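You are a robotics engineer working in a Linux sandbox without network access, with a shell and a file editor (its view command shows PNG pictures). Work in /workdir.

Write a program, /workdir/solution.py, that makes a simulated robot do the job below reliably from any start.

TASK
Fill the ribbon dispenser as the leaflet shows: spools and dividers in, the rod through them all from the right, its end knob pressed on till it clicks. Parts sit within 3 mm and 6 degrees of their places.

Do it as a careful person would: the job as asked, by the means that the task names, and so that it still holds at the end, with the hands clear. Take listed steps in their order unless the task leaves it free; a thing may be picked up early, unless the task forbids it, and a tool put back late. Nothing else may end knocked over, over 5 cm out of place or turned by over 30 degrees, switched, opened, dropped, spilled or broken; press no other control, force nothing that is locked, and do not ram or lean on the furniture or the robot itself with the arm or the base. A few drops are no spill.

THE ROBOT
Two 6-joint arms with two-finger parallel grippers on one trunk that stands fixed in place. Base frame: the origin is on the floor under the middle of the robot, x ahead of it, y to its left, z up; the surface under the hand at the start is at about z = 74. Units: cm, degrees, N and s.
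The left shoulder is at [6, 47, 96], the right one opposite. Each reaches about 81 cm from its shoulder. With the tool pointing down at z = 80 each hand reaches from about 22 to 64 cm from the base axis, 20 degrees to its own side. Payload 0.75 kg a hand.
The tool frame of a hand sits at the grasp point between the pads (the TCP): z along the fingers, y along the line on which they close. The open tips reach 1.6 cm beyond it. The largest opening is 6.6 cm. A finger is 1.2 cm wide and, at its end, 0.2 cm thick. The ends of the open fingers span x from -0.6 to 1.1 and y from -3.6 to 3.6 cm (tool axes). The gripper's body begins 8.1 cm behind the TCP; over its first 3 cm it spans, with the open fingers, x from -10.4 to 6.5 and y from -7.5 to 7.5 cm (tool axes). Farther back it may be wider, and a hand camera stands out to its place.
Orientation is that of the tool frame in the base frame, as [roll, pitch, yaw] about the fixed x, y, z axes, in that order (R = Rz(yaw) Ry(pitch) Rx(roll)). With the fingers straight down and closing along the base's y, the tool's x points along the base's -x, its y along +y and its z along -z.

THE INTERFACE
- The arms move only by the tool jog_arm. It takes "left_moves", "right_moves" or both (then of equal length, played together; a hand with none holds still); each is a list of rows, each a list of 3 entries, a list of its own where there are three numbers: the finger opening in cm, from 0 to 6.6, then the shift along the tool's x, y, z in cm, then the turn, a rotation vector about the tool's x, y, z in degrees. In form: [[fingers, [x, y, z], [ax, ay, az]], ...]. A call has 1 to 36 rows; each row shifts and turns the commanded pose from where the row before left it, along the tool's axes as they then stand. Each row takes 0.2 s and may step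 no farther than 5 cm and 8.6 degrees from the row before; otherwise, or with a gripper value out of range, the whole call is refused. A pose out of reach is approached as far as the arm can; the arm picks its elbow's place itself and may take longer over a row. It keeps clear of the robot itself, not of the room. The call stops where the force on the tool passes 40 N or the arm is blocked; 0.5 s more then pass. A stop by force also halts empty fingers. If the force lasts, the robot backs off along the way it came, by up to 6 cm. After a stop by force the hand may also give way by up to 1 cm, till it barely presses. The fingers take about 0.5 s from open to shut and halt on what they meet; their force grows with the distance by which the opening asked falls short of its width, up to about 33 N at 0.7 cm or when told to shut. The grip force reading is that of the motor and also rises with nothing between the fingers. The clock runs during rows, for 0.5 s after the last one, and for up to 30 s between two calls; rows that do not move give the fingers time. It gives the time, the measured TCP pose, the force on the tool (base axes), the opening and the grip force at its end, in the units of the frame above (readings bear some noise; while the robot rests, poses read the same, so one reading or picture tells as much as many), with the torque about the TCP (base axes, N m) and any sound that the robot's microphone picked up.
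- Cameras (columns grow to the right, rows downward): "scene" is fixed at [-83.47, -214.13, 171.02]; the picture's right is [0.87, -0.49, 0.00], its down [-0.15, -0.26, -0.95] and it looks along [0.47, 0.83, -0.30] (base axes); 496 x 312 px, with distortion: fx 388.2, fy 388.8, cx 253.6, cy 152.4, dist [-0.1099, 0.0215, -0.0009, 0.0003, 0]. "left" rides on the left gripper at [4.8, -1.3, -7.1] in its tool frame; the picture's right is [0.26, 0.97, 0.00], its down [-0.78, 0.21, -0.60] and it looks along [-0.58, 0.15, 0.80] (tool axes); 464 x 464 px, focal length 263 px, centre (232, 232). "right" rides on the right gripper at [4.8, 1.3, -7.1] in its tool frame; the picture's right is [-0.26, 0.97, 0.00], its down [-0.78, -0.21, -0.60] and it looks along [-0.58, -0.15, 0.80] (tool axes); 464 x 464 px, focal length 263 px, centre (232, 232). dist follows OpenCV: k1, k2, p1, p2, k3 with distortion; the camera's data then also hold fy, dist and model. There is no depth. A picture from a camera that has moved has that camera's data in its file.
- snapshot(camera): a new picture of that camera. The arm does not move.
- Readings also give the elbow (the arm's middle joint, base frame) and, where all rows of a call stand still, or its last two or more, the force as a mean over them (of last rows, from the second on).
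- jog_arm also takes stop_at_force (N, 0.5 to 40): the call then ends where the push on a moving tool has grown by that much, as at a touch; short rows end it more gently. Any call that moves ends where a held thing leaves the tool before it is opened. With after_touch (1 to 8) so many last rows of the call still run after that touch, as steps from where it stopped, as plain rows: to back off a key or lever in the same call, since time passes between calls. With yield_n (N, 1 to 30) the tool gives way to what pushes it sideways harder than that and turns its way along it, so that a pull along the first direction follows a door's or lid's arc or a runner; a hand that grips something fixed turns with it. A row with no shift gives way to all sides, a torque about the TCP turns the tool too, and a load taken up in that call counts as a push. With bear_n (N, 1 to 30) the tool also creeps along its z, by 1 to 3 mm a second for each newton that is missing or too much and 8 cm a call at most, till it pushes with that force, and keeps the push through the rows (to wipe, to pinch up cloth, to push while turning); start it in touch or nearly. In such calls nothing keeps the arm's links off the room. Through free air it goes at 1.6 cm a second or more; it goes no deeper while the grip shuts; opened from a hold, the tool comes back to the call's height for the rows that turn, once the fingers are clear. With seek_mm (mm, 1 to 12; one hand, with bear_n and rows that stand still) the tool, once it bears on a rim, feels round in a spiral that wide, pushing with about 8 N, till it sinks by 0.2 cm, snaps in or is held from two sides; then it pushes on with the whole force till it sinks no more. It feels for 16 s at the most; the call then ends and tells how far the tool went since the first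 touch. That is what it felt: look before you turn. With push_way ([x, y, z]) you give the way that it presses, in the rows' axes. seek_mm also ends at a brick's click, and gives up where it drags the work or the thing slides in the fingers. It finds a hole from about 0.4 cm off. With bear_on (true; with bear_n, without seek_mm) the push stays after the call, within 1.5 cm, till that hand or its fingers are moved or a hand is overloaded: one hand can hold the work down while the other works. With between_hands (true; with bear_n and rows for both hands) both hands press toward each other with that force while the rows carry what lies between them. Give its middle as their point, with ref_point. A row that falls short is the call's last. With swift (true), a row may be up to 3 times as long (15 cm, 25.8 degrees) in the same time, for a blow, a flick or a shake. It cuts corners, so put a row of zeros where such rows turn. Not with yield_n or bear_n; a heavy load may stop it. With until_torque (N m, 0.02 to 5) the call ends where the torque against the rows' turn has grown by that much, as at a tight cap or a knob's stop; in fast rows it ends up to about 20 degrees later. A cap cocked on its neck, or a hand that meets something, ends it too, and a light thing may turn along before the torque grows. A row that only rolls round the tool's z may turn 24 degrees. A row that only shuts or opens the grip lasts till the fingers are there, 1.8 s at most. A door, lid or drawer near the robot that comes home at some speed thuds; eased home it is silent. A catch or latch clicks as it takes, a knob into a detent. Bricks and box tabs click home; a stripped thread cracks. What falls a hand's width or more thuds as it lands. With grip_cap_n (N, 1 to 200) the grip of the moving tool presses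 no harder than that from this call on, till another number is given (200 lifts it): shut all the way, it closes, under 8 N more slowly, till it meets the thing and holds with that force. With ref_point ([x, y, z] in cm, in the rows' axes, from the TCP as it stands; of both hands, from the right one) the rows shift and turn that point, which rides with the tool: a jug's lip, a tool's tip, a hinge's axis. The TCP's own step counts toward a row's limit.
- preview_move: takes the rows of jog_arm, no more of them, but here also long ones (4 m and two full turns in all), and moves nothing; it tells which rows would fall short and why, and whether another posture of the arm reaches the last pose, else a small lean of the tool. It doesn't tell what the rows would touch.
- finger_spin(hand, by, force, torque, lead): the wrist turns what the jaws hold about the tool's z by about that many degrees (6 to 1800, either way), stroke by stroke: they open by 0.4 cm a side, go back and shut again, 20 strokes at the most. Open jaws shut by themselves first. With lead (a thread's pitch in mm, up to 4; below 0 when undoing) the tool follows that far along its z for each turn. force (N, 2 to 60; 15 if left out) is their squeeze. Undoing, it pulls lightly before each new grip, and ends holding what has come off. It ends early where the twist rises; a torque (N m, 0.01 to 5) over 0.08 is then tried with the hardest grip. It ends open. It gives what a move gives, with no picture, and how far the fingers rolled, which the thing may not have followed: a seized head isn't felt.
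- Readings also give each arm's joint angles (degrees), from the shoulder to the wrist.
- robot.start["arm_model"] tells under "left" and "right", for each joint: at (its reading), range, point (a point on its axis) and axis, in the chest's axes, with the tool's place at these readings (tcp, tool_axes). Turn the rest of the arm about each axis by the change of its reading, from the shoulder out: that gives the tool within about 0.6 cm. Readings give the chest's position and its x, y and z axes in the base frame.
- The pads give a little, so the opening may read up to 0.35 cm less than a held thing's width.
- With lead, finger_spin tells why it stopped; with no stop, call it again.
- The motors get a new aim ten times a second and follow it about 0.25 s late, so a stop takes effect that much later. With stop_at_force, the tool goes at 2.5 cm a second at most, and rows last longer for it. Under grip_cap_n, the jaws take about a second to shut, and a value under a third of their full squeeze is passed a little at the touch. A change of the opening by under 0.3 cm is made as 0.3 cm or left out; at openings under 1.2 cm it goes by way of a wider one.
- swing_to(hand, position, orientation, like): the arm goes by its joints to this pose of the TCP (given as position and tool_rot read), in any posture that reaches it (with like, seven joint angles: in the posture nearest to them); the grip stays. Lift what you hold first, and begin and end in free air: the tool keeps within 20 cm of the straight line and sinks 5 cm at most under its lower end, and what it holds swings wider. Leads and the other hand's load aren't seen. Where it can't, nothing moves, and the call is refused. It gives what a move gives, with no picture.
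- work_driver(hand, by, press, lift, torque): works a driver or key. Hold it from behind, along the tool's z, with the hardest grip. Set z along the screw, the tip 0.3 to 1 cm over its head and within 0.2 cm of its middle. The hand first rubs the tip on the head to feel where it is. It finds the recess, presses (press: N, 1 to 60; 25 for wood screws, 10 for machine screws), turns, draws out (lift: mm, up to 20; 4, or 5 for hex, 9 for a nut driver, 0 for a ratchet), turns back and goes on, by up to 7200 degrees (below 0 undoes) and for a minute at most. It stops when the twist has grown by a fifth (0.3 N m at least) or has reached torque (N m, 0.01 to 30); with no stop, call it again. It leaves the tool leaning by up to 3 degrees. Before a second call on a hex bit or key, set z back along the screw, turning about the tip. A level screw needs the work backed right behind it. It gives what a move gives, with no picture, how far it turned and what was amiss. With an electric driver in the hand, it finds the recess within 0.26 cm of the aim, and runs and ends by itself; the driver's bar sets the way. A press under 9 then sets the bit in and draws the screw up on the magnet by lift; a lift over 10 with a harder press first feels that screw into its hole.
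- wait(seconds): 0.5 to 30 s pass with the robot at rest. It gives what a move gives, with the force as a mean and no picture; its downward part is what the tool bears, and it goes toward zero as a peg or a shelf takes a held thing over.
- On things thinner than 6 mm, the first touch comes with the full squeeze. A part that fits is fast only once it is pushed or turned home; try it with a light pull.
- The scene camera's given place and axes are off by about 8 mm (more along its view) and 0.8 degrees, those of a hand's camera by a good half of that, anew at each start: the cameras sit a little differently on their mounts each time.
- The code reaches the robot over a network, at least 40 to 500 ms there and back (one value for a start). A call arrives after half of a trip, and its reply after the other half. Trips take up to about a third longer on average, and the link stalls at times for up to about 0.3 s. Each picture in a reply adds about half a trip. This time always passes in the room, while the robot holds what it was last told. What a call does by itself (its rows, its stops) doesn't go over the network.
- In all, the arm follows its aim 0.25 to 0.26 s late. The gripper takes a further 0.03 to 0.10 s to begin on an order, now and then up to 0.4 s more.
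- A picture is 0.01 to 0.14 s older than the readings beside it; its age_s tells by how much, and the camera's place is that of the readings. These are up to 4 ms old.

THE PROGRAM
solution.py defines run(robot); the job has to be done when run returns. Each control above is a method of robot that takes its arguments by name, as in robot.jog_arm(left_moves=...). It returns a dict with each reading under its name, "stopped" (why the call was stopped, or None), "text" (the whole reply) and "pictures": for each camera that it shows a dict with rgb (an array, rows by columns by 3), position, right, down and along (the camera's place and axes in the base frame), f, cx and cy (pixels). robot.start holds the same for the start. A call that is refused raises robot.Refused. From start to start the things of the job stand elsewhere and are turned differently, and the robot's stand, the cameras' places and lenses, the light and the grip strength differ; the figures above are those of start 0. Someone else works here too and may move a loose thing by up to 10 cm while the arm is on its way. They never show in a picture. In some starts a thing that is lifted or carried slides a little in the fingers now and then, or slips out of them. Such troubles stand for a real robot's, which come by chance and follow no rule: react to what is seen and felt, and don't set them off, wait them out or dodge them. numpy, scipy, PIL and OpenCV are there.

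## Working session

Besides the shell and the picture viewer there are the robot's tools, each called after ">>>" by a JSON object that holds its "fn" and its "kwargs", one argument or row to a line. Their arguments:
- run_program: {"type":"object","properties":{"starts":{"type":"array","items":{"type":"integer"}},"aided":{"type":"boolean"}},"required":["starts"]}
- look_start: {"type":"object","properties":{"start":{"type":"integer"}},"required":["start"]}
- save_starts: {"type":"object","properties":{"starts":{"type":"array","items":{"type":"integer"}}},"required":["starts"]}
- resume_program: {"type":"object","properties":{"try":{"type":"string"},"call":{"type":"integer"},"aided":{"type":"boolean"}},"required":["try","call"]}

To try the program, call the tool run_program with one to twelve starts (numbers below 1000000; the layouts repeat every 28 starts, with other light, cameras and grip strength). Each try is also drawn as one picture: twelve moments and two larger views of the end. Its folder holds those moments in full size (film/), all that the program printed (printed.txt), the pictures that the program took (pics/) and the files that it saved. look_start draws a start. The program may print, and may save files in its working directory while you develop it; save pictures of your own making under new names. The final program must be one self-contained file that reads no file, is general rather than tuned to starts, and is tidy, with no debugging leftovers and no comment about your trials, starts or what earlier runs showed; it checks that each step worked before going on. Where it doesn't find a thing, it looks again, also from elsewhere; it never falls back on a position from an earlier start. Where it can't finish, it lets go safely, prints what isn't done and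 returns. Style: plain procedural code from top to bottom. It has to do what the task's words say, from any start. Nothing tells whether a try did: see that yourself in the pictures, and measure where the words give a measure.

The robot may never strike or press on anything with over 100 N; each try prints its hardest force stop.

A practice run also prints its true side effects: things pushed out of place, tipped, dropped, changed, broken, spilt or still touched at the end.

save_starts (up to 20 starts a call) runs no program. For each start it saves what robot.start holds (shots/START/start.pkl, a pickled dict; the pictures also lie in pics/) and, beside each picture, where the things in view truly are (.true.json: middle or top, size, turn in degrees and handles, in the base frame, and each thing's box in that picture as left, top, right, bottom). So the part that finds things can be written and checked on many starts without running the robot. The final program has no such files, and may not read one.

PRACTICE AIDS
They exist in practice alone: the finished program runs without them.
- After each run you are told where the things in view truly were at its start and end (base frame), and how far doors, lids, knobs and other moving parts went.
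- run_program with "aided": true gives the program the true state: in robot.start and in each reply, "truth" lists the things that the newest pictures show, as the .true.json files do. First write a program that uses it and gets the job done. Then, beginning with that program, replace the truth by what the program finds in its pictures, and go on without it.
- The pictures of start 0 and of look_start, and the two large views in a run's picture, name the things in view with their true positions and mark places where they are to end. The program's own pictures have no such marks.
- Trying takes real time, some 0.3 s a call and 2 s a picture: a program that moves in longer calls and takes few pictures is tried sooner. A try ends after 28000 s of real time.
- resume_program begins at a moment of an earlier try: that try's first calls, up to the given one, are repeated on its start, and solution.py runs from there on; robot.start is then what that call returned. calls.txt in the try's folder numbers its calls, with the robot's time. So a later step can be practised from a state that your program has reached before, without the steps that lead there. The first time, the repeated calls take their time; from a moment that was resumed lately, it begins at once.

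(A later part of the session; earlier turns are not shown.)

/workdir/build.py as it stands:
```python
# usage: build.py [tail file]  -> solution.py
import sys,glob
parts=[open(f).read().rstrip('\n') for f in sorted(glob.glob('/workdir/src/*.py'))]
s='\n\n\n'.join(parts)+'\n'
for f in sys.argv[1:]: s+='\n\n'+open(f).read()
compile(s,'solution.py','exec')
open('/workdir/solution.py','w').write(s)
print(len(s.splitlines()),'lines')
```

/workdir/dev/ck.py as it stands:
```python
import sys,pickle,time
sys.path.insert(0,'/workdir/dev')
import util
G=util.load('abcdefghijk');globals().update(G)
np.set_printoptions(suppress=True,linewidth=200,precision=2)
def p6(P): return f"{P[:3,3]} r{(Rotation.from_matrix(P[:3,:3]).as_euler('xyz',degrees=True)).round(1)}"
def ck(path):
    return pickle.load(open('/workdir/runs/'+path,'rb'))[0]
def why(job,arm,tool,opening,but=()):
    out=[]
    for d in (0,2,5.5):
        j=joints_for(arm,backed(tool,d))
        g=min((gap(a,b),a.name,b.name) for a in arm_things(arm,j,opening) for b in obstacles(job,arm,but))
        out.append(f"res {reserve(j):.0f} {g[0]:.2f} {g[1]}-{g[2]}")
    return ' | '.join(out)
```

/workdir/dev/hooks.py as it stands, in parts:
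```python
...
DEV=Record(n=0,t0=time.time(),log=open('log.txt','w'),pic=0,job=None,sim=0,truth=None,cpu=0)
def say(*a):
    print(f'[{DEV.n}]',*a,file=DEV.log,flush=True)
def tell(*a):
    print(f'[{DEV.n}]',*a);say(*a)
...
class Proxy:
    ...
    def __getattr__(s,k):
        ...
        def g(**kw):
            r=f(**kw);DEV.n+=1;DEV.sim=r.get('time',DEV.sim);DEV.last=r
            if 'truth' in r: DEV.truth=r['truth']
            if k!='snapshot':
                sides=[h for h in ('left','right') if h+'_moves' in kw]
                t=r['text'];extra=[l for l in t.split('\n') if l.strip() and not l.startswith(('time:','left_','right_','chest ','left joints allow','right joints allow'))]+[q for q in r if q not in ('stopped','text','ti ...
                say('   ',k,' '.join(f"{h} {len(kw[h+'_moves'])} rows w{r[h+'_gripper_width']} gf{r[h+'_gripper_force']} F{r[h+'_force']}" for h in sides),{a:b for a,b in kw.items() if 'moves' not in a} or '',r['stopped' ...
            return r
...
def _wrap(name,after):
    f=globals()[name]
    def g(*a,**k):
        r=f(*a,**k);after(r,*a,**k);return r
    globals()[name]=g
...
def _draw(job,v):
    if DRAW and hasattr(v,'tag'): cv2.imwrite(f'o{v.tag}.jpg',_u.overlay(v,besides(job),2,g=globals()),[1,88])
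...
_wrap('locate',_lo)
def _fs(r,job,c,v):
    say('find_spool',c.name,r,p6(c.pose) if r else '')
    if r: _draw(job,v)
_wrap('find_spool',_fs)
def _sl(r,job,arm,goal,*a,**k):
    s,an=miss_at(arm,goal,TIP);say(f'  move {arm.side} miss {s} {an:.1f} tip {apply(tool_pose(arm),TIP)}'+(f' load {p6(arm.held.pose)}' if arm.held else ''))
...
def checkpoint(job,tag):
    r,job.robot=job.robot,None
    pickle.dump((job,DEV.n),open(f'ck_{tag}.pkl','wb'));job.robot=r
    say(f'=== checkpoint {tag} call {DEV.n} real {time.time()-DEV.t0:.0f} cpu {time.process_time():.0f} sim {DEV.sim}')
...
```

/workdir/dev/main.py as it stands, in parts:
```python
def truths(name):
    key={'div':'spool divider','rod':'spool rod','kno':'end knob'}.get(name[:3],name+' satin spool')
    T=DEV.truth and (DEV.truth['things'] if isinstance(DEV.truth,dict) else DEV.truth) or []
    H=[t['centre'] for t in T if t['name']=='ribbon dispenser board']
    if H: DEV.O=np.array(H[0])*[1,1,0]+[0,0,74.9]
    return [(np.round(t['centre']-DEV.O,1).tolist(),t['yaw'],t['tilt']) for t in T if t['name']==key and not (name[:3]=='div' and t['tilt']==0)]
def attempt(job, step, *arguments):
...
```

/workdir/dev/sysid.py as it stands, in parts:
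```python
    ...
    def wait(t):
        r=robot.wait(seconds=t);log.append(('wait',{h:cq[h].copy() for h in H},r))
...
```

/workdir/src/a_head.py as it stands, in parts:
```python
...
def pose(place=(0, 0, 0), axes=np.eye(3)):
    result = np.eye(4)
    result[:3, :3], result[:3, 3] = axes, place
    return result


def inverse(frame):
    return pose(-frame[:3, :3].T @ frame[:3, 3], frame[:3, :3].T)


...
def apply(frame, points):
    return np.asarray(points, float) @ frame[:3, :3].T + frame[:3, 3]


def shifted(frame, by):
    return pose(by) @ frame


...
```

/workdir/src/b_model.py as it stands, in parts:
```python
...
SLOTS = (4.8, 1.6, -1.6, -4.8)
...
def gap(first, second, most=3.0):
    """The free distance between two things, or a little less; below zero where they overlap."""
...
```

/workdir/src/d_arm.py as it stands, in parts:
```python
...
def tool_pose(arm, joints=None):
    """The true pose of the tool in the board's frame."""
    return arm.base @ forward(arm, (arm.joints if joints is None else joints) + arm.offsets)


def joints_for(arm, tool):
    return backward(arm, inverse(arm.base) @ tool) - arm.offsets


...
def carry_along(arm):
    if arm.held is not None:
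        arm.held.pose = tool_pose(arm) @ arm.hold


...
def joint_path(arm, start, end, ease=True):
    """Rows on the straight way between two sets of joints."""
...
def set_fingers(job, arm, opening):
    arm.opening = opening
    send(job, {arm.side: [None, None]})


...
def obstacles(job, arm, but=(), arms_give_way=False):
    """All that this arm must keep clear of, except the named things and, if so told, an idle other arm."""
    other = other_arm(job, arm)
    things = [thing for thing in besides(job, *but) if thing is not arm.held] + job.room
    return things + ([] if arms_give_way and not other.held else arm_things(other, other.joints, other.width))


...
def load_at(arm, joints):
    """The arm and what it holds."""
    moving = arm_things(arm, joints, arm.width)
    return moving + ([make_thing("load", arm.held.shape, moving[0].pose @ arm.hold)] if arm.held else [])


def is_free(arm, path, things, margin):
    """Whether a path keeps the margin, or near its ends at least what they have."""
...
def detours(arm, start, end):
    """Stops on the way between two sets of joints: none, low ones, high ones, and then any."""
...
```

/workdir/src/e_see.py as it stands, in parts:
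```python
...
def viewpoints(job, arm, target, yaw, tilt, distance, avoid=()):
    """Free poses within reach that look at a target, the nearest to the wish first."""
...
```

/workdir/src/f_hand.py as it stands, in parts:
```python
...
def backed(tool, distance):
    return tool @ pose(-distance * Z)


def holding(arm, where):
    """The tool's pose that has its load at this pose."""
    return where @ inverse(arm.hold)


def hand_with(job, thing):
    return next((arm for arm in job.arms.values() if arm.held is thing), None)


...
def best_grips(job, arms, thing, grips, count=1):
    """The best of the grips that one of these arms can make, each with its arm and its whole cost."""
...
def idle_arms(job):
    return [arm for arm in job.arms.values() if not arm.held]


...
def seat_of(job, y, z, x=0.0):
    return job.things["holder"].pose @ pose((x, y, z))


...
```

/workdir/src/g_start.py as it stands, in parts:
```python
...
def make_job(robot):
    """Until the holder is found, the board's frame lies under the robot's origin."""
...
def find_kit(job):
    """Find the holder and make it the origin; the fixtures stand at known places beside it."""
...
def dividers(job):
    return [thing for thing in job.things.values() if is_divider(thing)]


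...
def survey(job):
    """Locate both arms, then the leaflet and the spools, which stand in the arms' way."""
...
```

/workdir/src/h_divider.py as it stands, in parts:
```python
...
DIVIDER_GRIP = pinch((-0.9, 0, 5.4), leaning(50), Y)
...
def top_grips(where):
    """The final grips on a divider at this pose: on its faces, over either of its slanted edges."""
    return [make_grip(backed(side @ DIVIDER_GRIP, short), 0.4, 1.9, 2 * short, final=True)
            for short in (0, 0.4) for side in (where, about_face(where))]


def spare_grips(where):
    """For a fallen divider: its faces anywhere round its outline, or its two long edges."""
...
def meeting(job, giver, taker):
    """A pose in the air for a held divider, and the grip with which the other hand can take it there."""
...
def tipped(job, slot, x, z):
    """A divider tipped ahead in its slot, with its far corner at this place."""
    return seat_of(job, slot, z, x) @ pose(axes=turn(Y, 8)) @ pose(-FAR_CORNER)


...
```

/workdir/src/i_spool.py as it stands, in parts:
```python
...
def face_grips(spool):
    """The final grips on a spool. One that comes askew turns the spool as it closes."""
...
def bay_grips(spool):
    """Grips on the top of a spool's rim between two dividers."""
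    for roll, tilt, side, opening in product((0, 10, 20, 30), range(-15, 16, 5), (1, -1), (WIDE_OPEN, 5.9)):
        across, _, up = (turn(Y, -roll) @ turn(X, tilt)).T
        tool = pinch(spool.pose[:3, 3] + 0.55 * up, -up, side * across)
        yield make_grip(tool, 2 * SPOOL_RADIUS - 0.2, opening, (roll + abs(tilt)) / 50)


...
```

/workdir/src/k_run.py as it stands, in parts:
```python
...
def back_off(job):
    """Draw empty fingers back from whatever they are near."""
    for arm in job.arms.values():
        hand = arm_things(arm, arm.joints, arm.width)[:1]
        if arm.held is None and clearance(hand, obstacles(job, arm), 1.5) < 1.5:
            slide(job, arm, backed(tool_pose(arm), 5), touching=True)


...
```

```bash
cd /workdir && python3 - <<'E'
p='dev/hooks.py';s=open(p).read()
a=s.index('def _fs(');b=s.index('def _sl(')
s=s[:a]+'''def _fs(r,job,c,views,spot=None):
    f=DEV.fit;say('find',c.name,r,p6(c.pose) if r else '')
    if spot is not None:
        rb,job.robot=job.robot,None
        for v in views: v.likeness={}
        pickle.dump((job,c.name,views,spot,truths(c.name)),open(f'find{DEV.n:03d}.pkl','wb'));job.robot=rb
        say('   truth',truths(c.name))
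    if r:
        for v in views: _draw(job,v)
_wrap('find',_fs)
def _bg(r,job,thing,views,g,d): say('best_guess',thing.name,len(g),r,p6(thing.pose) if r else '')
_wrap('best_guess',_bg)
def _bgr(r,job,arms,thing,*a): say('best_grips',thing.name,len(r),*[f'{g.arm.side} cost {g.cost:.2f} w {g.width} o {g.opening} final {g.final} {p6(g.tool)}' for g in r[:1]])
_wrap('best_grips',_bgr)
def _me(r,job,g,t): say('meeting',g.side,p6(r[0]))
_wrap('meeting',_me)
# deliberate test drops: DEV.drops[(name, side)] = part of the first long carry at which the fingers open
DEV.drops={};DEV.open_from=None
_send0=send
def send(job,aims,**k):
    for side,rows in aims.items():
        arm=job.arms[side]
        if arm.held and len(rows)>11 and (arm.held.name,side) in DEV.drops:
            n=max(1,int(DEV.drops.pop((arm.held.name,side))*(len(rows)-2)));DEV.open_from=n,min(6.6,arm.width+1.0)
            _send0(job,{side:rows[:n+2]},**k);DEV.open_from=None
            job.robot.wait(seconds=0.5);set_fingers(job,arm,0.0)
            say('test drop did not fall');return 'test'
    return _send0(job,aims,**k)
'''+s[b:]
s=s.replace("            r=f(**kw);","""            if getattr(DEV,'open_from',None):
                for q in kw.get('left_moves',kw.get('right_moves'))[DEV.open_from[0]:]: q[0]=DEV.open_from[1]
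            r=f(**kw);""")
s=s.replace("if t['name']==key and not (name[:3]=='div' and t['tilt']==0)]","if t['name']==key and not (name[:3]=='div' and t['tilt']<1 and abs(t['yaw'])==90)]")
open(p,'w').write(s)
E
cat > dev/q1.py <<'E'
from ck import *
def fix(job):
    for a in job.arms.values(): a.grip=None
    return job
for st in (34,35,36,37,38,39,40,41,46,52,53,54):
    job=fix(ck(f'020_start{st}/ck_survey.pkl'));msg=f'{st} {-apply(job.left.base,[0,0,0])[:2].round()}'
    for d in dividers(job)[::3]:
        t=time.time();g=best_grips(job,idle_arms(job),d,[*top_grips(d.pose),*spare_grips(d.pose)])[0]
        msg+=f' | {g.arm.side} {g.cost:.2f} {g.final} {time.time()-t:.1f}s'
    R=job.right;R.held=d;R.hold=inverse(DIVIDER_GRIP);t=time.time();w,g=meeting(job,R,job.left)
    print(msg,p6(w),g.cost,f'{time.time()-t:.1f}s')
job=fix(ck('020_start39/ck_t221.pkl'));s=job.things['blue'];t=time.time()
for g in best_grips(job,[job.left],s,face_grips(s),3): print(g.cost,g.opening,p6(g.tool),time.time()-t)
job=fix(ck('020_start46/ck_t334.pkl'));s=job.things['purple'];t=time.time()
for g in best_grips(job,idle_arms(job),s,bay_grips(s),3): print(g.arm.side,g.cost,g.opening,p6(g.tool),time.time()-t)
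E
cd dev && python3 q1.py
```

```text
34 [37.  9.] | right 0.90 True 0.1s | right 0.96 True 0.0s [-8.5 -2.   2.3] r[ 0.  0. 90.] 0 0.1s
35 [42.  4.] | right 0.92 True 0.0s | right 1.09 True 0.0s [-8.5 -2.   2.3] r[ 0.  0. 90.] 0 0.0s
36 [41.  4.] | right 0.94 True 0.0s | right 1.11 True 0.0s [-8.5 -2.   2.3] r[ 0.  0. 90.] 0 0.0s
37 [36.  9.] | right 0.89 True 0.0s | right 0.99 True 0.0s [-8.5 -2.   2.3] r[ 0.  0. 90.] 0 0.0s
38 [37.  9.] | right 0.90 True 0.0s | right 0.99 True 0.0s [-8.5 -2.   2.3] r[ 0.  0. 90.] 0 0.0s
39 [47.  4.] | right 0.95 True 0.0s | right 1.22 True 0.0s [-8.5 -2.   2.3] r[ 0.  0. 90.] 0 0.0s
40 [43.  8.] | right 0.92 True 0.0s | right 1.01 True 0.0s [-8.5 -2.   2.3] r[ 0.  0. 90.] 0 0.0s
41 [42.  4.] | right 0.92 True 0.0s | right 1.08 True 0.0s [-8.5 -2.   2.3] r[ 0.  0. 90.] 0 0.0s
46 [46.  4.] | right 0.91 True 0.0s | right 1.09 True 0.0s [-8.5 -2.   2.3] r[ 0.  0. 90.] 0 0.0s
52 [42.  4.] | right 0.91 True 0.0s | right 1.06 True 0.0s [-8.5 -2.   2.3] r[ 0.  0. 90.] 0 0.0s
53 [37. 14.] | right 0.93 True 0.0s | right 0.95 True 0.0s [-8.5 -2.   2.3] r[ 0.  0. 90.] 0 0.0s
54 [37.  4.] | right 0.91 True 0.0s | right 1.04 True 0.0s [-8.5 -2.   2.3] r[ 0.  0. 90.] 0 0.0s
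3.0514487309208294 3.8 [27.27 35.32  4.2 ] r[-179.8   40.   163.3] 0.12631464004516602
3.0567950837443774 3.8 [26.79 35.47  3.78] r[179.8 -40.  -16.7] 0.12674808502197266
right 1.5380168040142346 6.6 [-0.06 -6.83  5.91] r[180. -10.  90.] 0.3884131908416748
right 1.5649772875583057 6.6 [-0.06 -7.01  5.84] r[180. -15.  90.] 0.3887152671813965
right 1.5804028685377134 6.6 [-0.06 -6.37  6.01] r[180.  15. -90.] 0.388932466506958
```

```bash
cd /workdir && cat > dev/att.py <<'E'
def attempt(job, step, *arguments):
    for tries_left in range(TRIES, -1, -1):
        try:
            return step(job, *arguments)
        except Trouble as trouble:
            checkpoint(job,f't{DEV.n}');th=arguments[0]
            tell("Trouble:", trouble, p6(th.pose) if isinstance(trouble,Dropped) else '')
            if not tries_left or str(trouble).endswith(('not to be seen','where it is')):
                if hand_with(job,th): raise
                return 'failed'
            back_off(job)
TRIES=4
def seed(robot): return np.random.default_rng(int(abs(robot.start['left_position'][0])*1000+abs(robot.start['right_position'][1])*100000))
E
cat > dev/dd.py <<'E'
SEARCH_SPOTS=SEARCH_SPOTS[:1]
def run(robot):
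    job=make_job(Proxy(robot));rng=seed(robot)
    try:
        find_kit(job);survey(job);checkpoint(job,'survey');truths('rod')
        for n,d in enumerate(dividers(job)):
            DEV.drops={(d.name,('right','left')[int(rng.random()<0.4)]):rng.random()}
            attempt(job,place_divider,d,SLOTS[n]);checkpoint(job,f'div{n}')
    except Exception:
        tell(traceback.format_exc()[-700:])
E
python3 build.py dev/hooks.py dev/att.py dev/dd.py
```

```text
2090 lines
```

>>> {"fn": "run_program", "kwargs": {
  "starts": [34,39,53,54],
  "aided": true
}}

```text
start 34: the program ran to its end; ended at 24 s after 18 calls; force stops 0; side effects: none; picture: runs/021_start34/film.png
truly, at the start (base frame, cm): red satin spool middle [55.2, 32.9, 76.5], turned 139.0 degrees; yellow satin spool middle [33.7, 40.8, 77.6], turned -90.0 degrees; green satin spool middle [48.1, 18.4, 77.4], turned 82.0 degrees; blue satin spool middle [48.4, 38.2, 77.4], turned 131.0 degrees; purple satin spool middle [37.8, 27.7, 77.4], turned -117.0 degrees; spool divider middle [45.5, -6.2, 78.8], turned -90.0 degrees; spool divider middle [45.5, -10.7, 78.8], turned -90.0 degrees; spool divider middle [45.5, -15.2, 78.8], turned -90.0 degrees; spool divider middle [45.5, -19.7, 78.8], turned -90.0 degrees; spool rod middle [27.6, -12.8, 76.9], turned -180.0 degrees; end knob middle [29.7, 24.3, 76.3], turned -90.0 degrees; ribbon holder middle [36.7, 8.8, 78.1], turned -90.0 degrees; ribbon dispenser board middle [36.7, 8.8, 75.5], turned -90.0 degrees; leaflet middle [65.4, 3.8, 87.3], turned -91.0 degrees
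truly, at the end (base frame, cm): red satin spool middle [55.2, 32.9, 76.5], turned 139.0 degrees; yellow satin spool middle [33.7, 40.8, 77.6], turned -90.0 degrees; green satin spool middle [48.1, 18.4, 77.4], turned 82.0 degrees; blue satin spool middle [48.4, 38.2, 77.4], turned 131.0 degrees; purple satin spool middle [37.8, 27.7, 77.4], turned -117.0 degrees; spool divider middle [45.5, -6.2, 78.8], turned -90.0 degrees; spool divider middle [45.5, -10.7, 78.8], turned -90.0 degrees; spool divider middle [45.5, -15.2, 78.8], turned -90.0 degrees; spool divider middle [45.5, -19.7, 78.8], turned -90.0 degrees; spool rod middle [27.6, -12.8, 76.9], turned -180.0 degrees; end knob middle [29.7, 24.3, 76.3], turned -90.0 degrees; ribbon holder middle [36.7, 8.8, 78.1], turned -90.0 degrees; ribbon dispenser board middle [36.7, 8.8, 75.5], turned -90.0 degrees; leaflet middle [65.4, 3.8, 87.3], turned -91.0 degrees
[18] Traceback (most recent call last):
  File "solution.py", line 2085, in run
    find_kit(job);survey(job);checkpoint(job,'survey');truths('rod')
                                                       ^^^^^^
NameError: name 'truths' is not defined

start 39: the program ran to its end; ended at 20 s after 18 calls; force stops 0; side effects: none; picture: runs/021_start39/film.png
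truly, at the start (base frame, cm): red satin spool middle [57.5, 31.5, 77.4], turned 123.0 degrees; yellow satin spool middle [42.9, 39.5, 77.4], turned 71.0 degrees; green satin spool middle [55.1, 15.2, 77.4], turned 80.0 degrees; blue satin spool middle [75.7, 38.6, 76.5], turned -87.0 degrees; purple satin spool middle [49.2, 26.0, 77.4], turned -90.0 degrees; spool divider middle [55.5, -11.2, 78.8], turned -90.0 degrees; spool divider middle [55.5, -15.7, 78.8], turned -90.0 degrees; spool divider middle [55.5, -20.2, 78.8], turned -90.0 degrees; spool divider middle [55.5, -24.7, 78.8], turned -90.0 degrees; spool rod middle [37.6, -17.8, 76.9], turned -180.0 degrees; end knob middle [39.7, 19.3, 76.3], turned -57.0 degrees; ribbon holder middle [46.7, 3.8, 78.1], turned -90.0 degrees; ribbon dispenser board middle [46.7, 3.8, 75.5], turned -90.0 degrees; leaflet middle [78.4, 14.5, 87.3], turned -93.0 degrees
truly, at the end (base frame, cm): red satin spool middle [57.5, 31.5, 77.4], turned 123.0 degrees; yellow satin spool middle [42.9, 39.5, 77.4], turned 71.0 degrees; green satin spool middle [55.1, 15.2, 77.4], turned 80.0 degrees; blue satin spool middle [75.7, 38.6, 76.5], turned -87.0 degrees; purple satin spool middle [49.2, 26.0, 77.4], turned -90.0 degrees; spool divider middle [55.5, -11.2, 78.8], turned -90.0 degrees; spool divider middle [55.5, -15.7, 78.8], turned -90.0 degrees; spool divider middle [55.5, -20.2, 78.8], turned -90.0 degrees; spool divider middle [55.5, -24.7, 78.8], turned -90.0 degrees; spool rod middle [37.6, -17.8, 76.9], turned -180.0 degrees; end knob middle [39.7, 19.3, 76.3], turned -57.0 degrees; ribbon holder middle [46.7, 3.8, 78.1], turned -90.0 degrees; ribbon dispenser board middle [46.7, 3.8, 75.5], turned -90.0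 degrees; leaflet middle [78.4, 14.5, 87.3], turned -93.0 degrees
[18] Traceback (most recent call last):
  File "solution.py", line 2085, in run
    find_kit(job);survey(job);checkpoint(job,'survey');truths('rod')
                                                       ^^^^^^
NameError: name 'truths' is not defined

start 53: the program ran to its end; ended at 26 s after 18 calls; force stops 0; side effects: none; picture: runs/021_start53/film.png
truly, at the start (base frame, cm): red satin spool middle [65.1, 30.5, 76.5], turned -103.0 degrees; yellow satin spool middle [32.3, 55.4, 75.1], turned -81.0 degrees; green satin spool middle [44.2, 29.8, 77.6], turned -90.0 degrees; blue satin spool middle [47.6, 47.9, 77.4], turned 5.0 degrees; purple satin spool middle [37.1, 31.7, 77.4], turned 151.0 degrees; spool divider middle [45.5, -1.2, 78.8], turned -90.0 degrees; spool divider middle [45.5, -5.7, 78.8], turned -90.0 degrees; spool divider middle [45.5, -10.2, 78.8], turned -90.0 degrees; spool divider middle [45.5, -14.7, 78.8], turned -90.0 degrees; spool rod middle [27.6, -7.8, 76.9], turned -180.0 degrees; end knob middle [29.7, 29.3, 76.3], turned -33.0 degrees; ribbon holder middle [36.7, 13.8, 78.1], turned -90.0 degrees; ribbon dispenser board middle [36.7, 13.8, 75.5], turned -90.0 degrees; leaflet middle [65.6, 6.6, 87.3], turned -92.0 degrees
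truly, at the end (base frame, cm): red satin spool middle [65.1, 30.5, 76.5], turned -103.0 degrees; yellow satin spool middle [32.3, 55.4, 75.1], turned -81.0 degrees; green satin spool middle [44.2, 29.8, 77.6], turned -90.0 degrees; blue satin spool middle [47.6, 47.9, 77.4], turned 5.0 degrees; purple satin spool middle [37.1, 31.7, 77.4], turned 151.0 degrees; spool divider middle [45.5, -1.2, 78.8], turned -90.0 degrees; spool divider middle [45.5, -5.7, 78.8], turned -90.0 degrees; spool divider middle [45.5, -10.2, 78.8], turned -90.0 degrees; spool divider middle [45.5, -14.7, 78.8], turned -90.0 degrees; spool rod middle [27.6, -7.8, 76.9], turned -180.0 degrees; end knob middle [29.7, 29.3, 76.3], turned -33.0 degrees; ribbon holder middle [36.7, 13.8, 78.1], turned -90.0 degrees; ribbon dispenser board middle [36.7, 13.8, 75.5], turned -90.0 degrees; leaflet middle [65.6, 6.6, 87.3], turned -92.0 degrees
[18] Traceback (most recent call last):
  File "solution.py", line 2085, in run
    find_kit(job);survey(job);checkpoint(job,'survey');truths('rod')
                                                       ^^^^^^
NameError: name 'truths' is not defined

start 54: the program ran to its end; ended at 21 s after 18 calls; force stops 0; side effects: none; picture: runs/021_start54/film.png
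truly, at the start (base frame, cm): red satin spool middle [54.4, 31.0, 75.1], turned 70.0 degrees; yellow satin spool middle [33.7, 35.8, 77.6], turned -90.0 degrees; green satin spool middle [47.3, 15.6, 77.4], turned 43.0 degrees; blue satin spool middle [53.6, 36.0, 75.1], turned -46.0 degrees; purple satin spool middle [40.0, 25.1, 77.4], turned 120.0 degrees; spool divider middle [45.5, -11.2, 78.8], turned -90.0 degrees; spool divider middle [45.5, -15.7, 78.8], turned -90.0 degrees; spool divider middle [45.5, -20.2, 78.8], turned -90.0 degrees; spool divider middle [45.5, -24.7, 78.8], turned -90.0 degrees; spool rod middle [27.6, -17.8, 76.9], turned -180.0 degrees; ribbon holder middle [36.7, 3.8, 78.1], turned -90.0 degrees; ribbon dispenser board middle [36.7, 3.8, 75.5], turned -90.0 degrees; leaflet middle [71.3, 14.9, 87.3], turned -90.0 degrees
truly, at the end (base frame, cm): red satin spool middle [54.4, 31.0, 75.1], turned 70.0 degrees; yellow satin spool middle [33.7, 35.8, 77.6], turned -90.0 degrees; blue satin spool middle [53.6, 36.0, 75.1], turned -46.0 degrees; purple satin spool middle [40.0, 25.1, 77.4], turned 120.0 degrees; spool divider middle [45.5, -11.2, 78.8], turned -90.0 degrees; spool divider middle [45.5, -15.7, 78.8], turned -90.0 degrees; spool divider middle [45.5, -20.2, 78.8], turned -90.0 degrees; spool divider middle [45.5, -24.7, 78.8], turned -90.0 degrees; spool rod middle [27.6, -17.8, 76.9], turned -180.0 degrees; end knob middle [29.7, 19.3, 76.3], turned -90.0 degrees; ribbon holder middle [36.7, 3.8, 78.1], turned -90.0 degrees; ribbon dispenser board middle [36.7, 3.8, 75.5], turned -90.0 degrees
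[18] Traceback (most recent call last):
  File "solution.py", line 2085, in run
    find_kit(job);survey(job);checkpoint(job,'survey');truths('rod')
                                                       ^^^^^^
NameError: name 'truths' is not defined
```

```bash
cd /workdir && sed -n '1,6p' dev/main.py >> dev/hooks.py && sed -i "s/not (name\[:3\]=='div' and t\['tilt'\]==0)/not (name[:3]=='div' and t['tilt']<1 and abs(t['yaw'])==90)/" dev/hooks.py && tail -7 dev/hooks.py | cut -c1-100 && cat >> build.py <<'E'
import symtable,builtins
top=symtable.symtable(s,'s','exec');known={x.get_name() for x in top.get_symbols() if x.is_assigned() or x.is_imported() or x.is_namespace()}|set(dir(builtins));used=set()
def walk(t):
    for x in t.get_symbols():
        if x.is_global() and x.is_referenced():
            used.add(x.get_name())
            if x.get_name() not in known: print('UNDEFINED',x.get_name(),'in',t.get_name())
    for c in t.get_children(): walk(c)
walk(top)
if len(sys.argv)==1: print('unused:',sorted(known-used-set(dir(builtins))))
E
python3 build.py; python3 build.py dev/hooks.py dev/att.py dev/dd.py
```

```text
_wrap('send',_sd)
def truths(name):
    key={'div':'spool divider','rod':'spool rod','kno':'end knob'}.get(name[:3],name+' satin spool')
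    T=DEV.truth and (DEV.truth['things'] if isinstance(DEV.truth,dict) else DEV.truth) or []
    H=[t['centre'] for t in T if t['name']=='ribbon dispenser board']
    if H: DEV.O=np.array(H[0])*[1,1,0]+[0,0,74.9]
    return [(np.round(t['centre']-DEV.O,1).tolist(),t['yaw'],t['tilt']) for t in T if t['name']==key
1968 lines
unused: ['angle_between', 'attempt', 'find_kit', 'make_job', 'place_divider', 'place_spool', 'press_knob', 'survey']
2096 lines
```

>>> {"fn": "run_program", "kwargs": {
  "starts": [34,39,53,54],
  "aided": true
}}

```text
start 34: the program ran to its end; ended at 615 s after 260 calls; force stops 0; side effects: none; picture: runs/022_start34/film.png
truly, at the start (base frame, cm): red satin spool middle [55.2, 32.9, 76.5], turned 139.0 degrees; yellow satin spool middle [33.7, 40.8, 77.6], turned -90.0 degrees; green satin spool middle [48.1, 18.4, 77.4], turned 82.0 degrees; blue satin spool middle [48.4, 38.2, 77.4], turned 131.0 degrees; purple satin spool middle [37.8, 27.7, 77.4], turned -117.0 degrees; spool divider middle [45.5, -6.2, 78.8], turned -90.0 degrees; spool divider middle [45.5, -10.7, 78.8], turned -90.0 degrees; spool divider middle [45.5, -15.2, 78.8], turned -90.0 degrees; spool divider middle [45.5, -19.7, 78.8], turned -90.0 degrees; spool rod middle [27.6, -12.8, 76.9], turned -180.0 degrees; end knob middle [29.7, 24.3, 76.3], turned -90.0 degrees; ribbon holder middle [36.7, 8.8, 78.1], turned -90.0 degrees; ribbon dispenser board middle [36.7, 8.8, 75.5], turned -90.0 degrees; leaflet middle [65.4, 3.8, 87.3], turned -91.0 degrees
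truly, at the end (base frame, cm): red satin spool middle [55.2, 32.9, 76.5], turned 139.0 degrees; yellow satin spool middle [33.7, 40.8, 77.6], turned -90.0 degrees; green satin spool middle [48.1, 18.4, 77.4], turned 82.0 degrees; blue satin spool middle [48.4, 38.2, 77.4], turned 131.0 degrees; purple satin spool middle [37.8, 27.7, 77.4], turned -117.0 degrees; spool divider middle [36.8, 13.6, 80.0], turned 90.0 degrees; spool divider middle [36.8, 10.5, 80.0], turned 90.0 degrees; spool divider middle [23.0, 1.9, 75.0], turned -180.0 degrees; spool divider middle [36.8, 4.1, 80.0], turned -90.0 degrees; spool rod middle [27.8, -12.8, 76.9], turned 180.0 degrees; ribbon holder middle [36.8, 8.8, 78.1], turned -90.0 degrees; ribbon dispenser board middle [36.7, 8.8, 75.5], turned -90.0 degrees; leaflet middle [65.4, 3.8, 87.3], turned -91.0 degrees
[45] Trouble: the divider 1 slipped out of the left hand [-12.35   6.2    8.01] r[ -8.4  37.7 -55. ]
[129] Trouble: the divider 2 slipped out of the right hand [-8.54 -1.95 10.1 ] r[-0.4 -0.  91.1]
[180] Trouble: the divider 3 slipped out of the right hand [-8.55 -2.05 12.19] r[-0.6  0.  90.6]
[190] Trouble: the divider 3 cannot be gripped where it is 
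[202] Trouble: the divider 4 slipped out of the right hand [ -2.25 -20.33   7.11] r[-1.5 25.2 38.9]

start 39: the program ran to its end; ended at 652 s after 317 calls; force stops 0; side effects: none; picture: runs/022_start39/film.png
truly, at the start (base frame, cm): red satin spool middle [57.5, 31.5, 77.4], turned 123.0 degrees; yellow satin spool middle [42.9, 39.5, 77.4], turned 71.0 degrees; green satin spool middle [55.1, 15.2, 77.4], turned 80.0 degrees; blue satin spool middle [75.7, 38.6, 76.5], turned -87.0 degrees; purple satin spool middle [49.2, 26.0, 77.4], turned -90.0 degrees; spool divider middle [55.5, -11.2, 78.8], turned -90.0 degrees; spool divider middle [55.5, -15.7, 78.8], turned -90.0 degrees; spool divider middle [55.5, -20.2, 78.8], turned -90.0 degrees; spool divider middle [55.5, -24.7, 78.8], turned -90.0 degrees; spool rod middle [37.6, -17.8, 76.9], turned -180.0 degrees; end knob middle [39.7, 19.3, 76.3], turned -57.0 degrees; ribbon holder middle [46.7, 3.8, 78.1], turned -90.0 degrees; ribbon dispenser board middle [46.7, 3.8, 75.5], turned -90.0 degrees; leaflet middle [78.4, 14.5, 87.3], turned -93.0 degrees
truly, at the end (base frame, cm): red satin spool middle [57.5, 31.5, 77.4], turned 123.0 degrees; yellow satin spool middle [42.9, 39.5, 77.4], turned 71.0 degrees; green satin spool middle [55.1, 15.2, 77.4], turned 80.0 degrees; blue satin spool middle [75.7, 38.6, 76.5], turned -87.0 degrees; purple satin spool middle [49.2, 26.0, 77.4], turned -90.0 degrees; spool divider middle [46.8, 8.7, 80.0], turned 90.0 degrees; spool divider middle [46.8, 5.5, 80.0], turned 90.0 degrees; spool divider middle [46.8, 2.3, 80.0], turned -90.0 degrees; spool divider middle [63.5, 2.3, 74.2], turned 52.0 degrees; spool rod middle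 [37.6, -17.8, 76.9], turned -180.0 degrees; end knob middle [39.7, 19.3, 76.3], turned -62.0 degrees; ribbon holder middle [46.8, 3.9, 78.1], turned -90.0 degrees; ribbon dispenser board middle [46.7, 3.8, 75.5], turned -90.0 degrees
[45] Trouble: the divider 1 slipped out of the left hand [-8.72 -2.41 10.37] r[ -0.6  -0.7 -91.1]
[129] Trouble: the divider 2 slipped out of the left hand [-8.55 -1.93 11.55] r[ -0.3   0.2 -90.1]
[193] Trouble: the divider 3 slipped out of the left hand [-2.98 -0.16 11.8 ] r[ 5.2 18.5 -9.9]
[252] Trouble: the divider 3 does not go into its slot 
[307] Trouble: the divider 4 slipped out of the left hand [-1.65 -4.6  19.53] r[ 3.8 14.5 -8. ]
[317] Trouble: the divider 4 cannot be gripped where it is

start 53: the program ran to its end; ended at 522 s after 188 calls; force stops 0; side effects: ribbon divider is still touched; picture: runs/022_start53/film.png
truly, at the start (base frame, cm): red satin spool middle [65.1, 30.5, 76.5], turned -103.0 degrees; yellow satin spool middle [32.3, 55.4, 75.1], turned -81.0 degrees; green satin spool middle [44.2, 29.8, 77.6], turned -90.0 degrees; blue satin spool middle [47.6, 47.9, 77.4], turned 5.0 degrees; purple satin spool middle [37.1, 31.7, 77.4], turned 151.0 degrees; spool divider middle [45.5, -1.2, 78.8], turned -90.0 degrees; spool divider middle [45.5, -5.7, 78.8], turned -90.0 degrees; spool divider middle [45.5, -10.2, 78.8], turned -90.0 degrees; spool divider middle [45.5, -14.7, 78.8], turned -90.0 degrees; spool rod middle [27.6, -7.8, 76.9], turned -180.0 degrees; end knob middle [29.7, 29.3, 76.3], turned -33.0 degrees; ribbon holder middle [36.7, 13.8, 78.1], turned -90.0 degrees; ribbon dispenser board middle [36.7, 13.8, 75.5], turned -90.0 degrees; leaflet middle [65.6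, 6.6, 87.3], turned -92.0 degrees
truly, at the end (base frame, cm): red satin spool middle [65.1, 30.5, 76.5], turned -103.0 degrees; yellow satin spool middle [32.3, 55.4, 75.1], turned -81.0 degrees; green satin spool middle [44.2, 29.8, 77.6], turned -90.0 degrees; blue satin spool middle [47.6, 47.9, 77.4], turned 5.0 degrees; purple satin spool middle [37.1, 31.7, 77.4], turned 151.0 degrees; spool divider middle [32.0, -2.2, 75.1], turned -88.0 degrees; spool divider middle [32.6, -8.7, 75.3], turned -89.0 degrees; spool divider middle [37.9, 9.2, 82.0], turned 92.0 degrees; spool divider middle [23.3, 11.9, 75.0], turned -180.0 degrees; spool rod middle [27.7, -7.9, 76.9], turned 179.0 degrees; end knob middle [29.7, 29.3, 76.3], turned -33.0 degrees; ribbon holder middle [36.7, 13.8, 78.1], turned -90.0 degrees; ribbon dispenser board middle [36.7, 13.8, 75.5], turned -90.0 degrees; leaflet middle [65.6, 6.6, 87.3], turned -92.0 degrees
[33] Trouble: the divider 1 slipped out of the right hand [ -1.34 -10.92  14.62] r[-1.4 20.8 42.7]
[42] Trouble: the divider 1 cannot be gripped where it is 
[55] Trouble: the divider 2 slipped out of the right hand [-6.19 -7.58 15.96] r[ 4.6 14.1 71.7]
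[68] Trouble: the divider 2 is not where it was 
[81] Trouble: the divider 2 is not where it was 
[94] Trouble: the divider 2 cannot be gripped where it is 
[106] Trouble: the divider 3 slipped out of the right hand [-8.54 -1.91 12.11] r[-0.4 -0.2 90.7]
[115] Trouble: the divider 3 cannot be gripped where it is 
[144] Trouble: the divider 4 slipped out of the left hand [-6.53  0.75  9.8 ] r[  8.9  31.2 -18.4]
[169] Trouble: the divider 4 is not to be seen in the fingers 
[173] Trouble: the divider 4 is not to be seen in the fingers 
[181] Trouble: the divider 4 is not to be seen in the fingers 
[188] Trouble: the divider 4 is not to be seen in the fingers 
[188] k (most recent call last):
  File "solution.py", line 2094, in run
    attempt(job,place_divider,d,SLOTS[n]);checkpoint(job,f'div{n}')
    ~~~~~~~^^^^^^^^^^^^^^^^^^^^^^^^^^^^^^
  File "solution.py", line 2075, in attempt
    return step(job, *arguments)
  File "solution.py", line 1721, in place_divider
    insert_divider(job, divider, slot)
    ~~~~~~~~~~~~~~^^^^^^^^^^^^^^^^^^^^
  File "solution.py", line 1703, in insert_divider
    look_with_both(job, left, slack)
    ~~~~~~~~~~~~~~^^^^^^^^^^^^^^^^^^
  File "solution.py", line 1429, in look_with_both
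    raise Trouble(f"the {arm.held.name} is not to be seen in the fingers")
<run_path>.Trouble: the divider 4 is not to be seen in the fingers

start 54: the program ran to its end; ended at 572 s after 239 calls; force stops 0; side effects: none; picture: runs/022_start54/film.png
truly, at the start (base frame, cm): red satin spool middle [54.4, 31.0, 75.1], turned 70.0 degrees; yellow satin spool middle [33.7, 35.8, 77.6], turned -90.0 degrees; green satin spool middle [47.3, 15.6, 77.4], turned 43.0 degrees; blue satin spool middle [53.6, 36.0, 75.1], turned -46.0 degrees; purple satin spool middle [40.0, 25.1, 77.4], turned 120.0 degrees; spool divider middle [45.5, -11.2, 78.8], turned -90.0 degrees; spool divider middle [45.5, -15.7, 78.8], turned -90.0 degrees; spool divider middle [45.5, -20.2, 78.8], turned -90.0 degrees; spool divider middle [45.5, -24.7, 78.8], turned -90.0 degrees; spool rod middle [27.6, -17.8, 76.9], turned -180.0 degrees; ribbon holder middle [36.7, 3.8, 78.1], turned -90.0 degrees; ribbon dispenser board middle [36.7, 3.8, 75.5], turned -90.0 degrees; leaflet middle [71.3, 14.9, 87.3], turned -90.0 degrees
truly, at the end (base frame, cm): red satin spool middle [54.4, 31.0, 75.1], turned 70.0 degrees; yellow satin spool middle [33.7, 35.8, 77.6], turned -90.0 degrees; green satin spool middle [47.3, 15.6, 77.4], turned 43.0 degrees; blue satin spool middle [53.6, 36.0, 75.1], turned -46.0 degrees; purple satin spool middle [40.0, 25.1, 77.4], turned 120.0 degrees; spool divider middle [23.8, 1.7, 75.1], turned -180.0 degrees; spool divider middle [36.8, 5.5, 80.0], turned 90.0 degrees; spool divider middle [20.7, 0.8, 74.9], turned -180.0 degrees; spool divider middle [36.8, -1.0, 80.0], turned 90.0 degrees; spool rod middle [27.6, -17.8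, 76.9], turned -180.0 degrees; end knob middle [29.7, 19.3, 76.3], turned -90.0 degrees; ribbon holder middle [36.8, 3.8, 78.1], turned -90.0 degrees; ribbon dispenser board middle [36.7, 3.8, 75.5], turned -90.0 degrees; leaflet middle [71.3, 14.9, 87.3], turned -90.0 degrees
[47] Trouble: the divider 1 slipped out of the left hand [-8.75 -2.09 10.5 ] r[  0.1  -1.  -91.3]
[57] Trouble: the divider 1 cannot be gripped where it is 
[69] Trouble: the divider 2 slipped out of the right hand [ -4.03 -16.39   6.5 ] r[-1.3 29.2 39.4]
[154] Trouble: the divider 3 slipped out of the left hand [-12.37  -0.85  15.12] r[-14.4  23.4 -77. ]
[168] Trouble: the divider 3 is not to be seen 
[196] Trouble: the divider 4 slipped out of the left hand [-8.63 -2.62  6.69] r[ -1.   -0.8 -90.5]
```

```bash
cd /workdir && cat > dev/q2.py <<'E'
from ck import *
def explain(job,arm,end,n=40):
    things,start=obstacles(job,arm),arm.joints;margin=1.8
    for k,detour in enumerate(detours(arm,start,end)):
        stops=[start,*detour,end]
        legs=[leg for leg in zip(stops,stops[1:]) if np.abs(leg[0]-leg[1]).max()>0.05]
        path=[start]+[j for leg in legs for j in joint_path(arm,*leg)]
        ok=is_free(arm,path,things,margin)
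        g=[min((gap(a,b),a.name,b.name) for a in load_at(arm,j) for b in things) for j in path]
        w=int(np.argmin([x[0] for x in g[2:-2]]))+2
        if k in (0,1,2,3,4,9,10,17,18,19,22) or ok: print('  ',k,ok,f'ends {g[0][0]:.1f} {g[0][1:]} {g[-1][0]:.1f} {g[-1][1:]} worst row {w}/{len(path)} {g[w][0]:.2f} {g[w][1:]}',(tool_pose(arm,path[w])@arm.hold)[:3,3], 'top',max((tool_pose(arm,j)@arm.hold)[2,3] for j in path).round(1))
        if ok: break
for st,n in ((53,0),(39,3)):
    job=ck(f'022_start{st}/ck_survey.pkl');L,R=job.left,job.right;D=dividers(job)
    for k in range(n): D[k].pose=pose((0,SLOTS[k],1.2))
    d=D[n];R.held=d;R.hold=inverse(DIVIDER_GRIP);R.width=.4;R.joints=joints_for(R,shifted(d.pose,2.6*Z)@DIVIDER_GRIP);carry_along(R)
    w,g=meeting(job,R,L);L.joints=joints_for(L,backed(g.tool,10));L.width=1.5
    print('right');explain(job,R,joints_for(R,holding(R,w)))
    R.joints=joints_for(R,backed(holding(R,w),7));R.held=None;L.held=d;L.hold=inverse(DIVIDER_GRIP);L.width=.4;L.joints=joints_for(L,g.tool);carry_along(L)
    hover=joints_for(L,holding(L,tipped(job,SLOTS[n],2.9,4.3)));R.width=6.6
    R.joints=joints_for(R,next(viewpoints(job,R,seat_of(job,SLOTS[n],4)[:3,3],70,30,24,avoid=load_at(L,hover))))
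    print('left');explain(job,L,hover)
E
cd dev; python3 q2.py
```

```text
right
   0 False ends 1.2 ('load', 'board') 2.3 ('load', 'board') worst row 13/30 -4.05 ('load', 'room') [ -7.22 -12.95  -3.72] top 2.6
   1 False ends 1.2 ('load', 'board') 2.3 ('load', 'board') worst row 12/31 -3.79 ('load', 'room') [ -2.66 -14.06  -2.98] top 2.6
   2 False ends 1.2 ('load', 'board') 2.3 ('load', 'board') worst row 12/30 -3.67 ('load', 'room') [ -9.11 -13.43  -2.9 ] top 2.6
   3 False ends 1.2 ('load', 'board') 2.3 ('load', 'board') worst row 11/30 -3.66 ('load', 'room') [ -5.24 -10.73  -2.91] top 2.6
   4 False ends 1.2 ('load', 'board') 2.3 ('load', 'board') worst row 12/31 -3.80 ('load', 'room') [ -5.49 -17.17  -3.  ] top 2.6
   9 False ends 1.2 ('load', 'board') 2.3 ('load', 'board') worst row 11/31 -2.27 ('load', 'room') [ -1.7  -14.74  -1.5 ] top 2.6
   10 False ends 1.2 ('load', 'board') 2.3 ('load', 'board') worst row 11/30 -2.10 ('load', 'room') [ -7.54 -13.94  -1.38] top 2.6
   17 False ends 1.2 ('load', 'board') 2.3 ('load', 'board') worst row 11/32 -3.06 ('load', 'room') [ -4.97 -13.6   -2.35] top 5.3
   18 False ends 1.2 ('load', 'board') 2.3 ('load', 'board') worst row 17/34 -2.80 ('load', 'room') [ -7.28 -12.37  -2.04] top 5.6
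   19 False ends 1.2 ('load', 'board') 2.3 ('load', 'board') worst row 16/37 -1.25 ('load', 'room') [ -5.64 -12.73  -0.57] top 5.6
   22 False ends 1.2 ('load', 'board') 2.3 ('load', 'board') worst row 17/38 -0.39 ('load', 'holder') [ -5.05 -11.92   2.66] top 8.6
   24 True ends 1.2 ('load', 'board') 2.3 ('load', 'board') worst row 2/43 3.00 ('forearm', 'blue') [  9.17 -14.77   5.23] top 19.6
left
   0 False ends 2.0 ('hand', 'room') 1.1 ('load', 'holder') worst row 16/31 -2.66 ('load', 'room') [-17.11  11.4   -1.05] top 4.7
   1 False ends 2.0 ('hand', 'room') 1.1 ('load', 'holder') worst row 19/34 -1.77 ('load', 'room') [-12.92  12.03  -0.14] top 4.7
   2 False ends 2.0 ('hand', 'room') 1.1 ('load', 'holder') worst row 14/34 -6.21 ('load', 'room') [-22.28  10.03  -0.  ] top 4.7
   3 False ends 2.0 ('hand', 'room') 1.1 ('load', 'holder') worst row 12/33 -2.91 ('load', 'room') [-18.81  12.31  -0.03] top 4.7
   4 False ends 2.0 ('hand', 'room') 1.1 ('load', 'holder') worst row 12/33 -2.46 ('load', 'room') [-19.39   4.87   0.15] top 4.7
   9 False ends 2.0 ('hand', 'room') 1.1 ('load', 'holder') worst row 30/35 -0.50 ('load', 'holder') [-2.24  8.85  3.09] top 4.7
   10 False ends 2.0 ('hand', 'room') 1.1 ('load', 'holder') worst row 12/32 -6.16 ('load', 'room') [-22.7    8.96   1.86] top 4.7
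   17 False ends 2.0 ('hand', 'room') 1.1 ('load', 'holder') worst row 13/36 -2.29 ('load', 'room') [-18.86   7.26   0.41] top 7.7
   18 False ends 2.0 ('hand', 'room') 1.1 ('load', 'holder') worst row 20/33 -1.46 ('load', 'room') [-14.51  11.51   0.03] top 5.3
   19 False ends 2.0 ('hand', 'room') 1.1 ('load', 'holder') worst row 16/38 -0.90 ('load', 'room') [-17.29   7.07   1.79] top 7.7
   22 False ends 2.0 ('hand', 'room') 1.1 ('load', 'holder') worst row 28/39 0.39 ('load', 'holder') [-5.09  8.16  7.12] top 10.7
   23 True ends 2.0 ('hand', 'room') 1.1 ('load', 'holder') worst row 19/41 1.99 ('load', 'room') [-13.3    5.8    8.38] top 14.7
right
   0 False ends 1.2 ('load', 'board') 2.3 ('load', 'board') worst row 13/28 -4.05 ('load', 'room') [ -3.87 -24.84  -3.68] top 2.6
   1 False ends 1.2 ('load', 'board') 2.3 ('load', 'board') worst row 18/31 -3.96 ('load', 'room') [ -2.77 -21.14  -3.08] top 2.6
   2 False ends 1.2 ('load', 'board') 2.3 ('load', 'board') worst row 17/30 -4.04 ('load', 'room') [-10.   -20.81  -3.16] top 2.6
   3 False ends 1.2 ('load', 'board') 2.3 ('load', 'board') worst row 19/31 -4.05 ('load', 'room') [ -7.53 -16.85  -3.15] top 2.6
   4 False ends 1.2 ('load', 'board') 2.3 ('load', 'board') worst row 16/29 -3.95 ('load', 'room') [ -5.71 -24.97  -3.06] top 2.6
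   9 False ends 1.2 ('load', 'board') 2.3 ('load', 'board') worst row 19/31 -2.36 ('load', 'room') [ -3.99 -19.18  -1.54] top 2.6
   10 False ends 1.2 ('load', 'board') 2.3 ('load', 'board') worst row 19/30 -2.49 ('load', 'room') [-10.73 -18.51  -1.65] top 2.6
   17 False ends 1.2 ('load', 'board') 2.3 ('load', 'board') worst row 15/32 -3.08 ('load', 'room') [ -4.86 -22.1   -2.22] top 5.3
   18 False ends 1.2 ('load', 'board') 2.3 ('load', 'board') worst row 19/30 -3.25 ('load', 'room') [ -6.62 -18.83  -2.48] top 5.6
   19 False ends 1.2 ('load', 'board') 2.3 ('load', 'board') worst row 18/34 -1.45 ('load', 'room') [ -4.82 -20.54  -0.7 ] top 5.6
   22 False ends 1.2 ('load', 'board') 2.3 ('load', 'board') worst row 18/35 1.15 ('load', 'board') [ -3.44 -19.93   2.64] top 8.6
   23 True ends 1.2 ('load', 'board') 2.3 ('load', 'board') worst row 23/38 2.31 ('load', 'holder') [ -5.49 -12.52   7.8 ] top 12.6
left
   0 False ends 2.3 ('load', 'board') 1.1 ('load', 'holder') worst row 17/31 -2.55 ('load', 'room') [-11.74   0.02  -1.52] top 4.7
   1 False ends 2.3 ('load', 'board') 1.1 ('load', 'holder') worst row 18/32 -1.75 ('load', 'room') [-8.03  0.29 -0.7 ] top 4.7
   2 False ends 2.3 ('load', 'board') 1.1 ('load', 'holder') worst row 16/30 -1.66 ('load', 'room') [-14.48  -0.26  -0.64] top 4.7
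   3 False ends 2.3 ('load', 'board') 1.1 ('load', 'holder') worst row 17/32 -1.72 ('load', 'room') [-11.43   3.3   -0.66] top 4.7
   4 False ends 2.3 ('load', 'board') 1.1 ('load', 'holder') worst row 18/31 -1.68 ('load', 'room') [-10.94  -3.09  -0.66] top 4.7
   9 False ends 2.3 ('load', 'board') 1.1 ('load', 'holder') worst row 24/31 -0.60 ('load', 'holder') [-3.83 -1.12  1.66] top 4.7
   10 False ends 2.3 ('load', 'board') 1.1 ('load', 'holder') worst row 24/31 -0.53 ('load', 'holder') [-6.26 -2.06  1.79] top 4.7
   17 False ends 2.3 ('load', 'board') 1.1 ('load', 'holder') worst row 16/36 -0.91 ('load', 'room') [-12.58  -0.65   0.01] top 7.7
   18 False ends 2.3 ('load', 'board') 1.1 ('load', 'holder') worst row 21/34 -1.05 ('load', 'room') [-10.48   0.    -0.07] top 5.3
   19 False ends 2.3 ('load', 'board') 1.1 ('load', 'holder') worst row 20/38 -0.24 ('load', 'board') [-11.11  -0.5    1.59] top 7.7
   22 False ends 2.3 ('load', 'board') 1.1 ('load', 'holder') worst row 28/40 0.73 ('load', 'divider 3') [-4.71 -2.33  6.8 ] top 10.7
   24 True ends 2.3 ('load', 'board') 1.1 ('load', 'holder') worst row 43/46 2.45 ('load', 'holder') [ 0.16 -5.03  6.64] top 21.7
```

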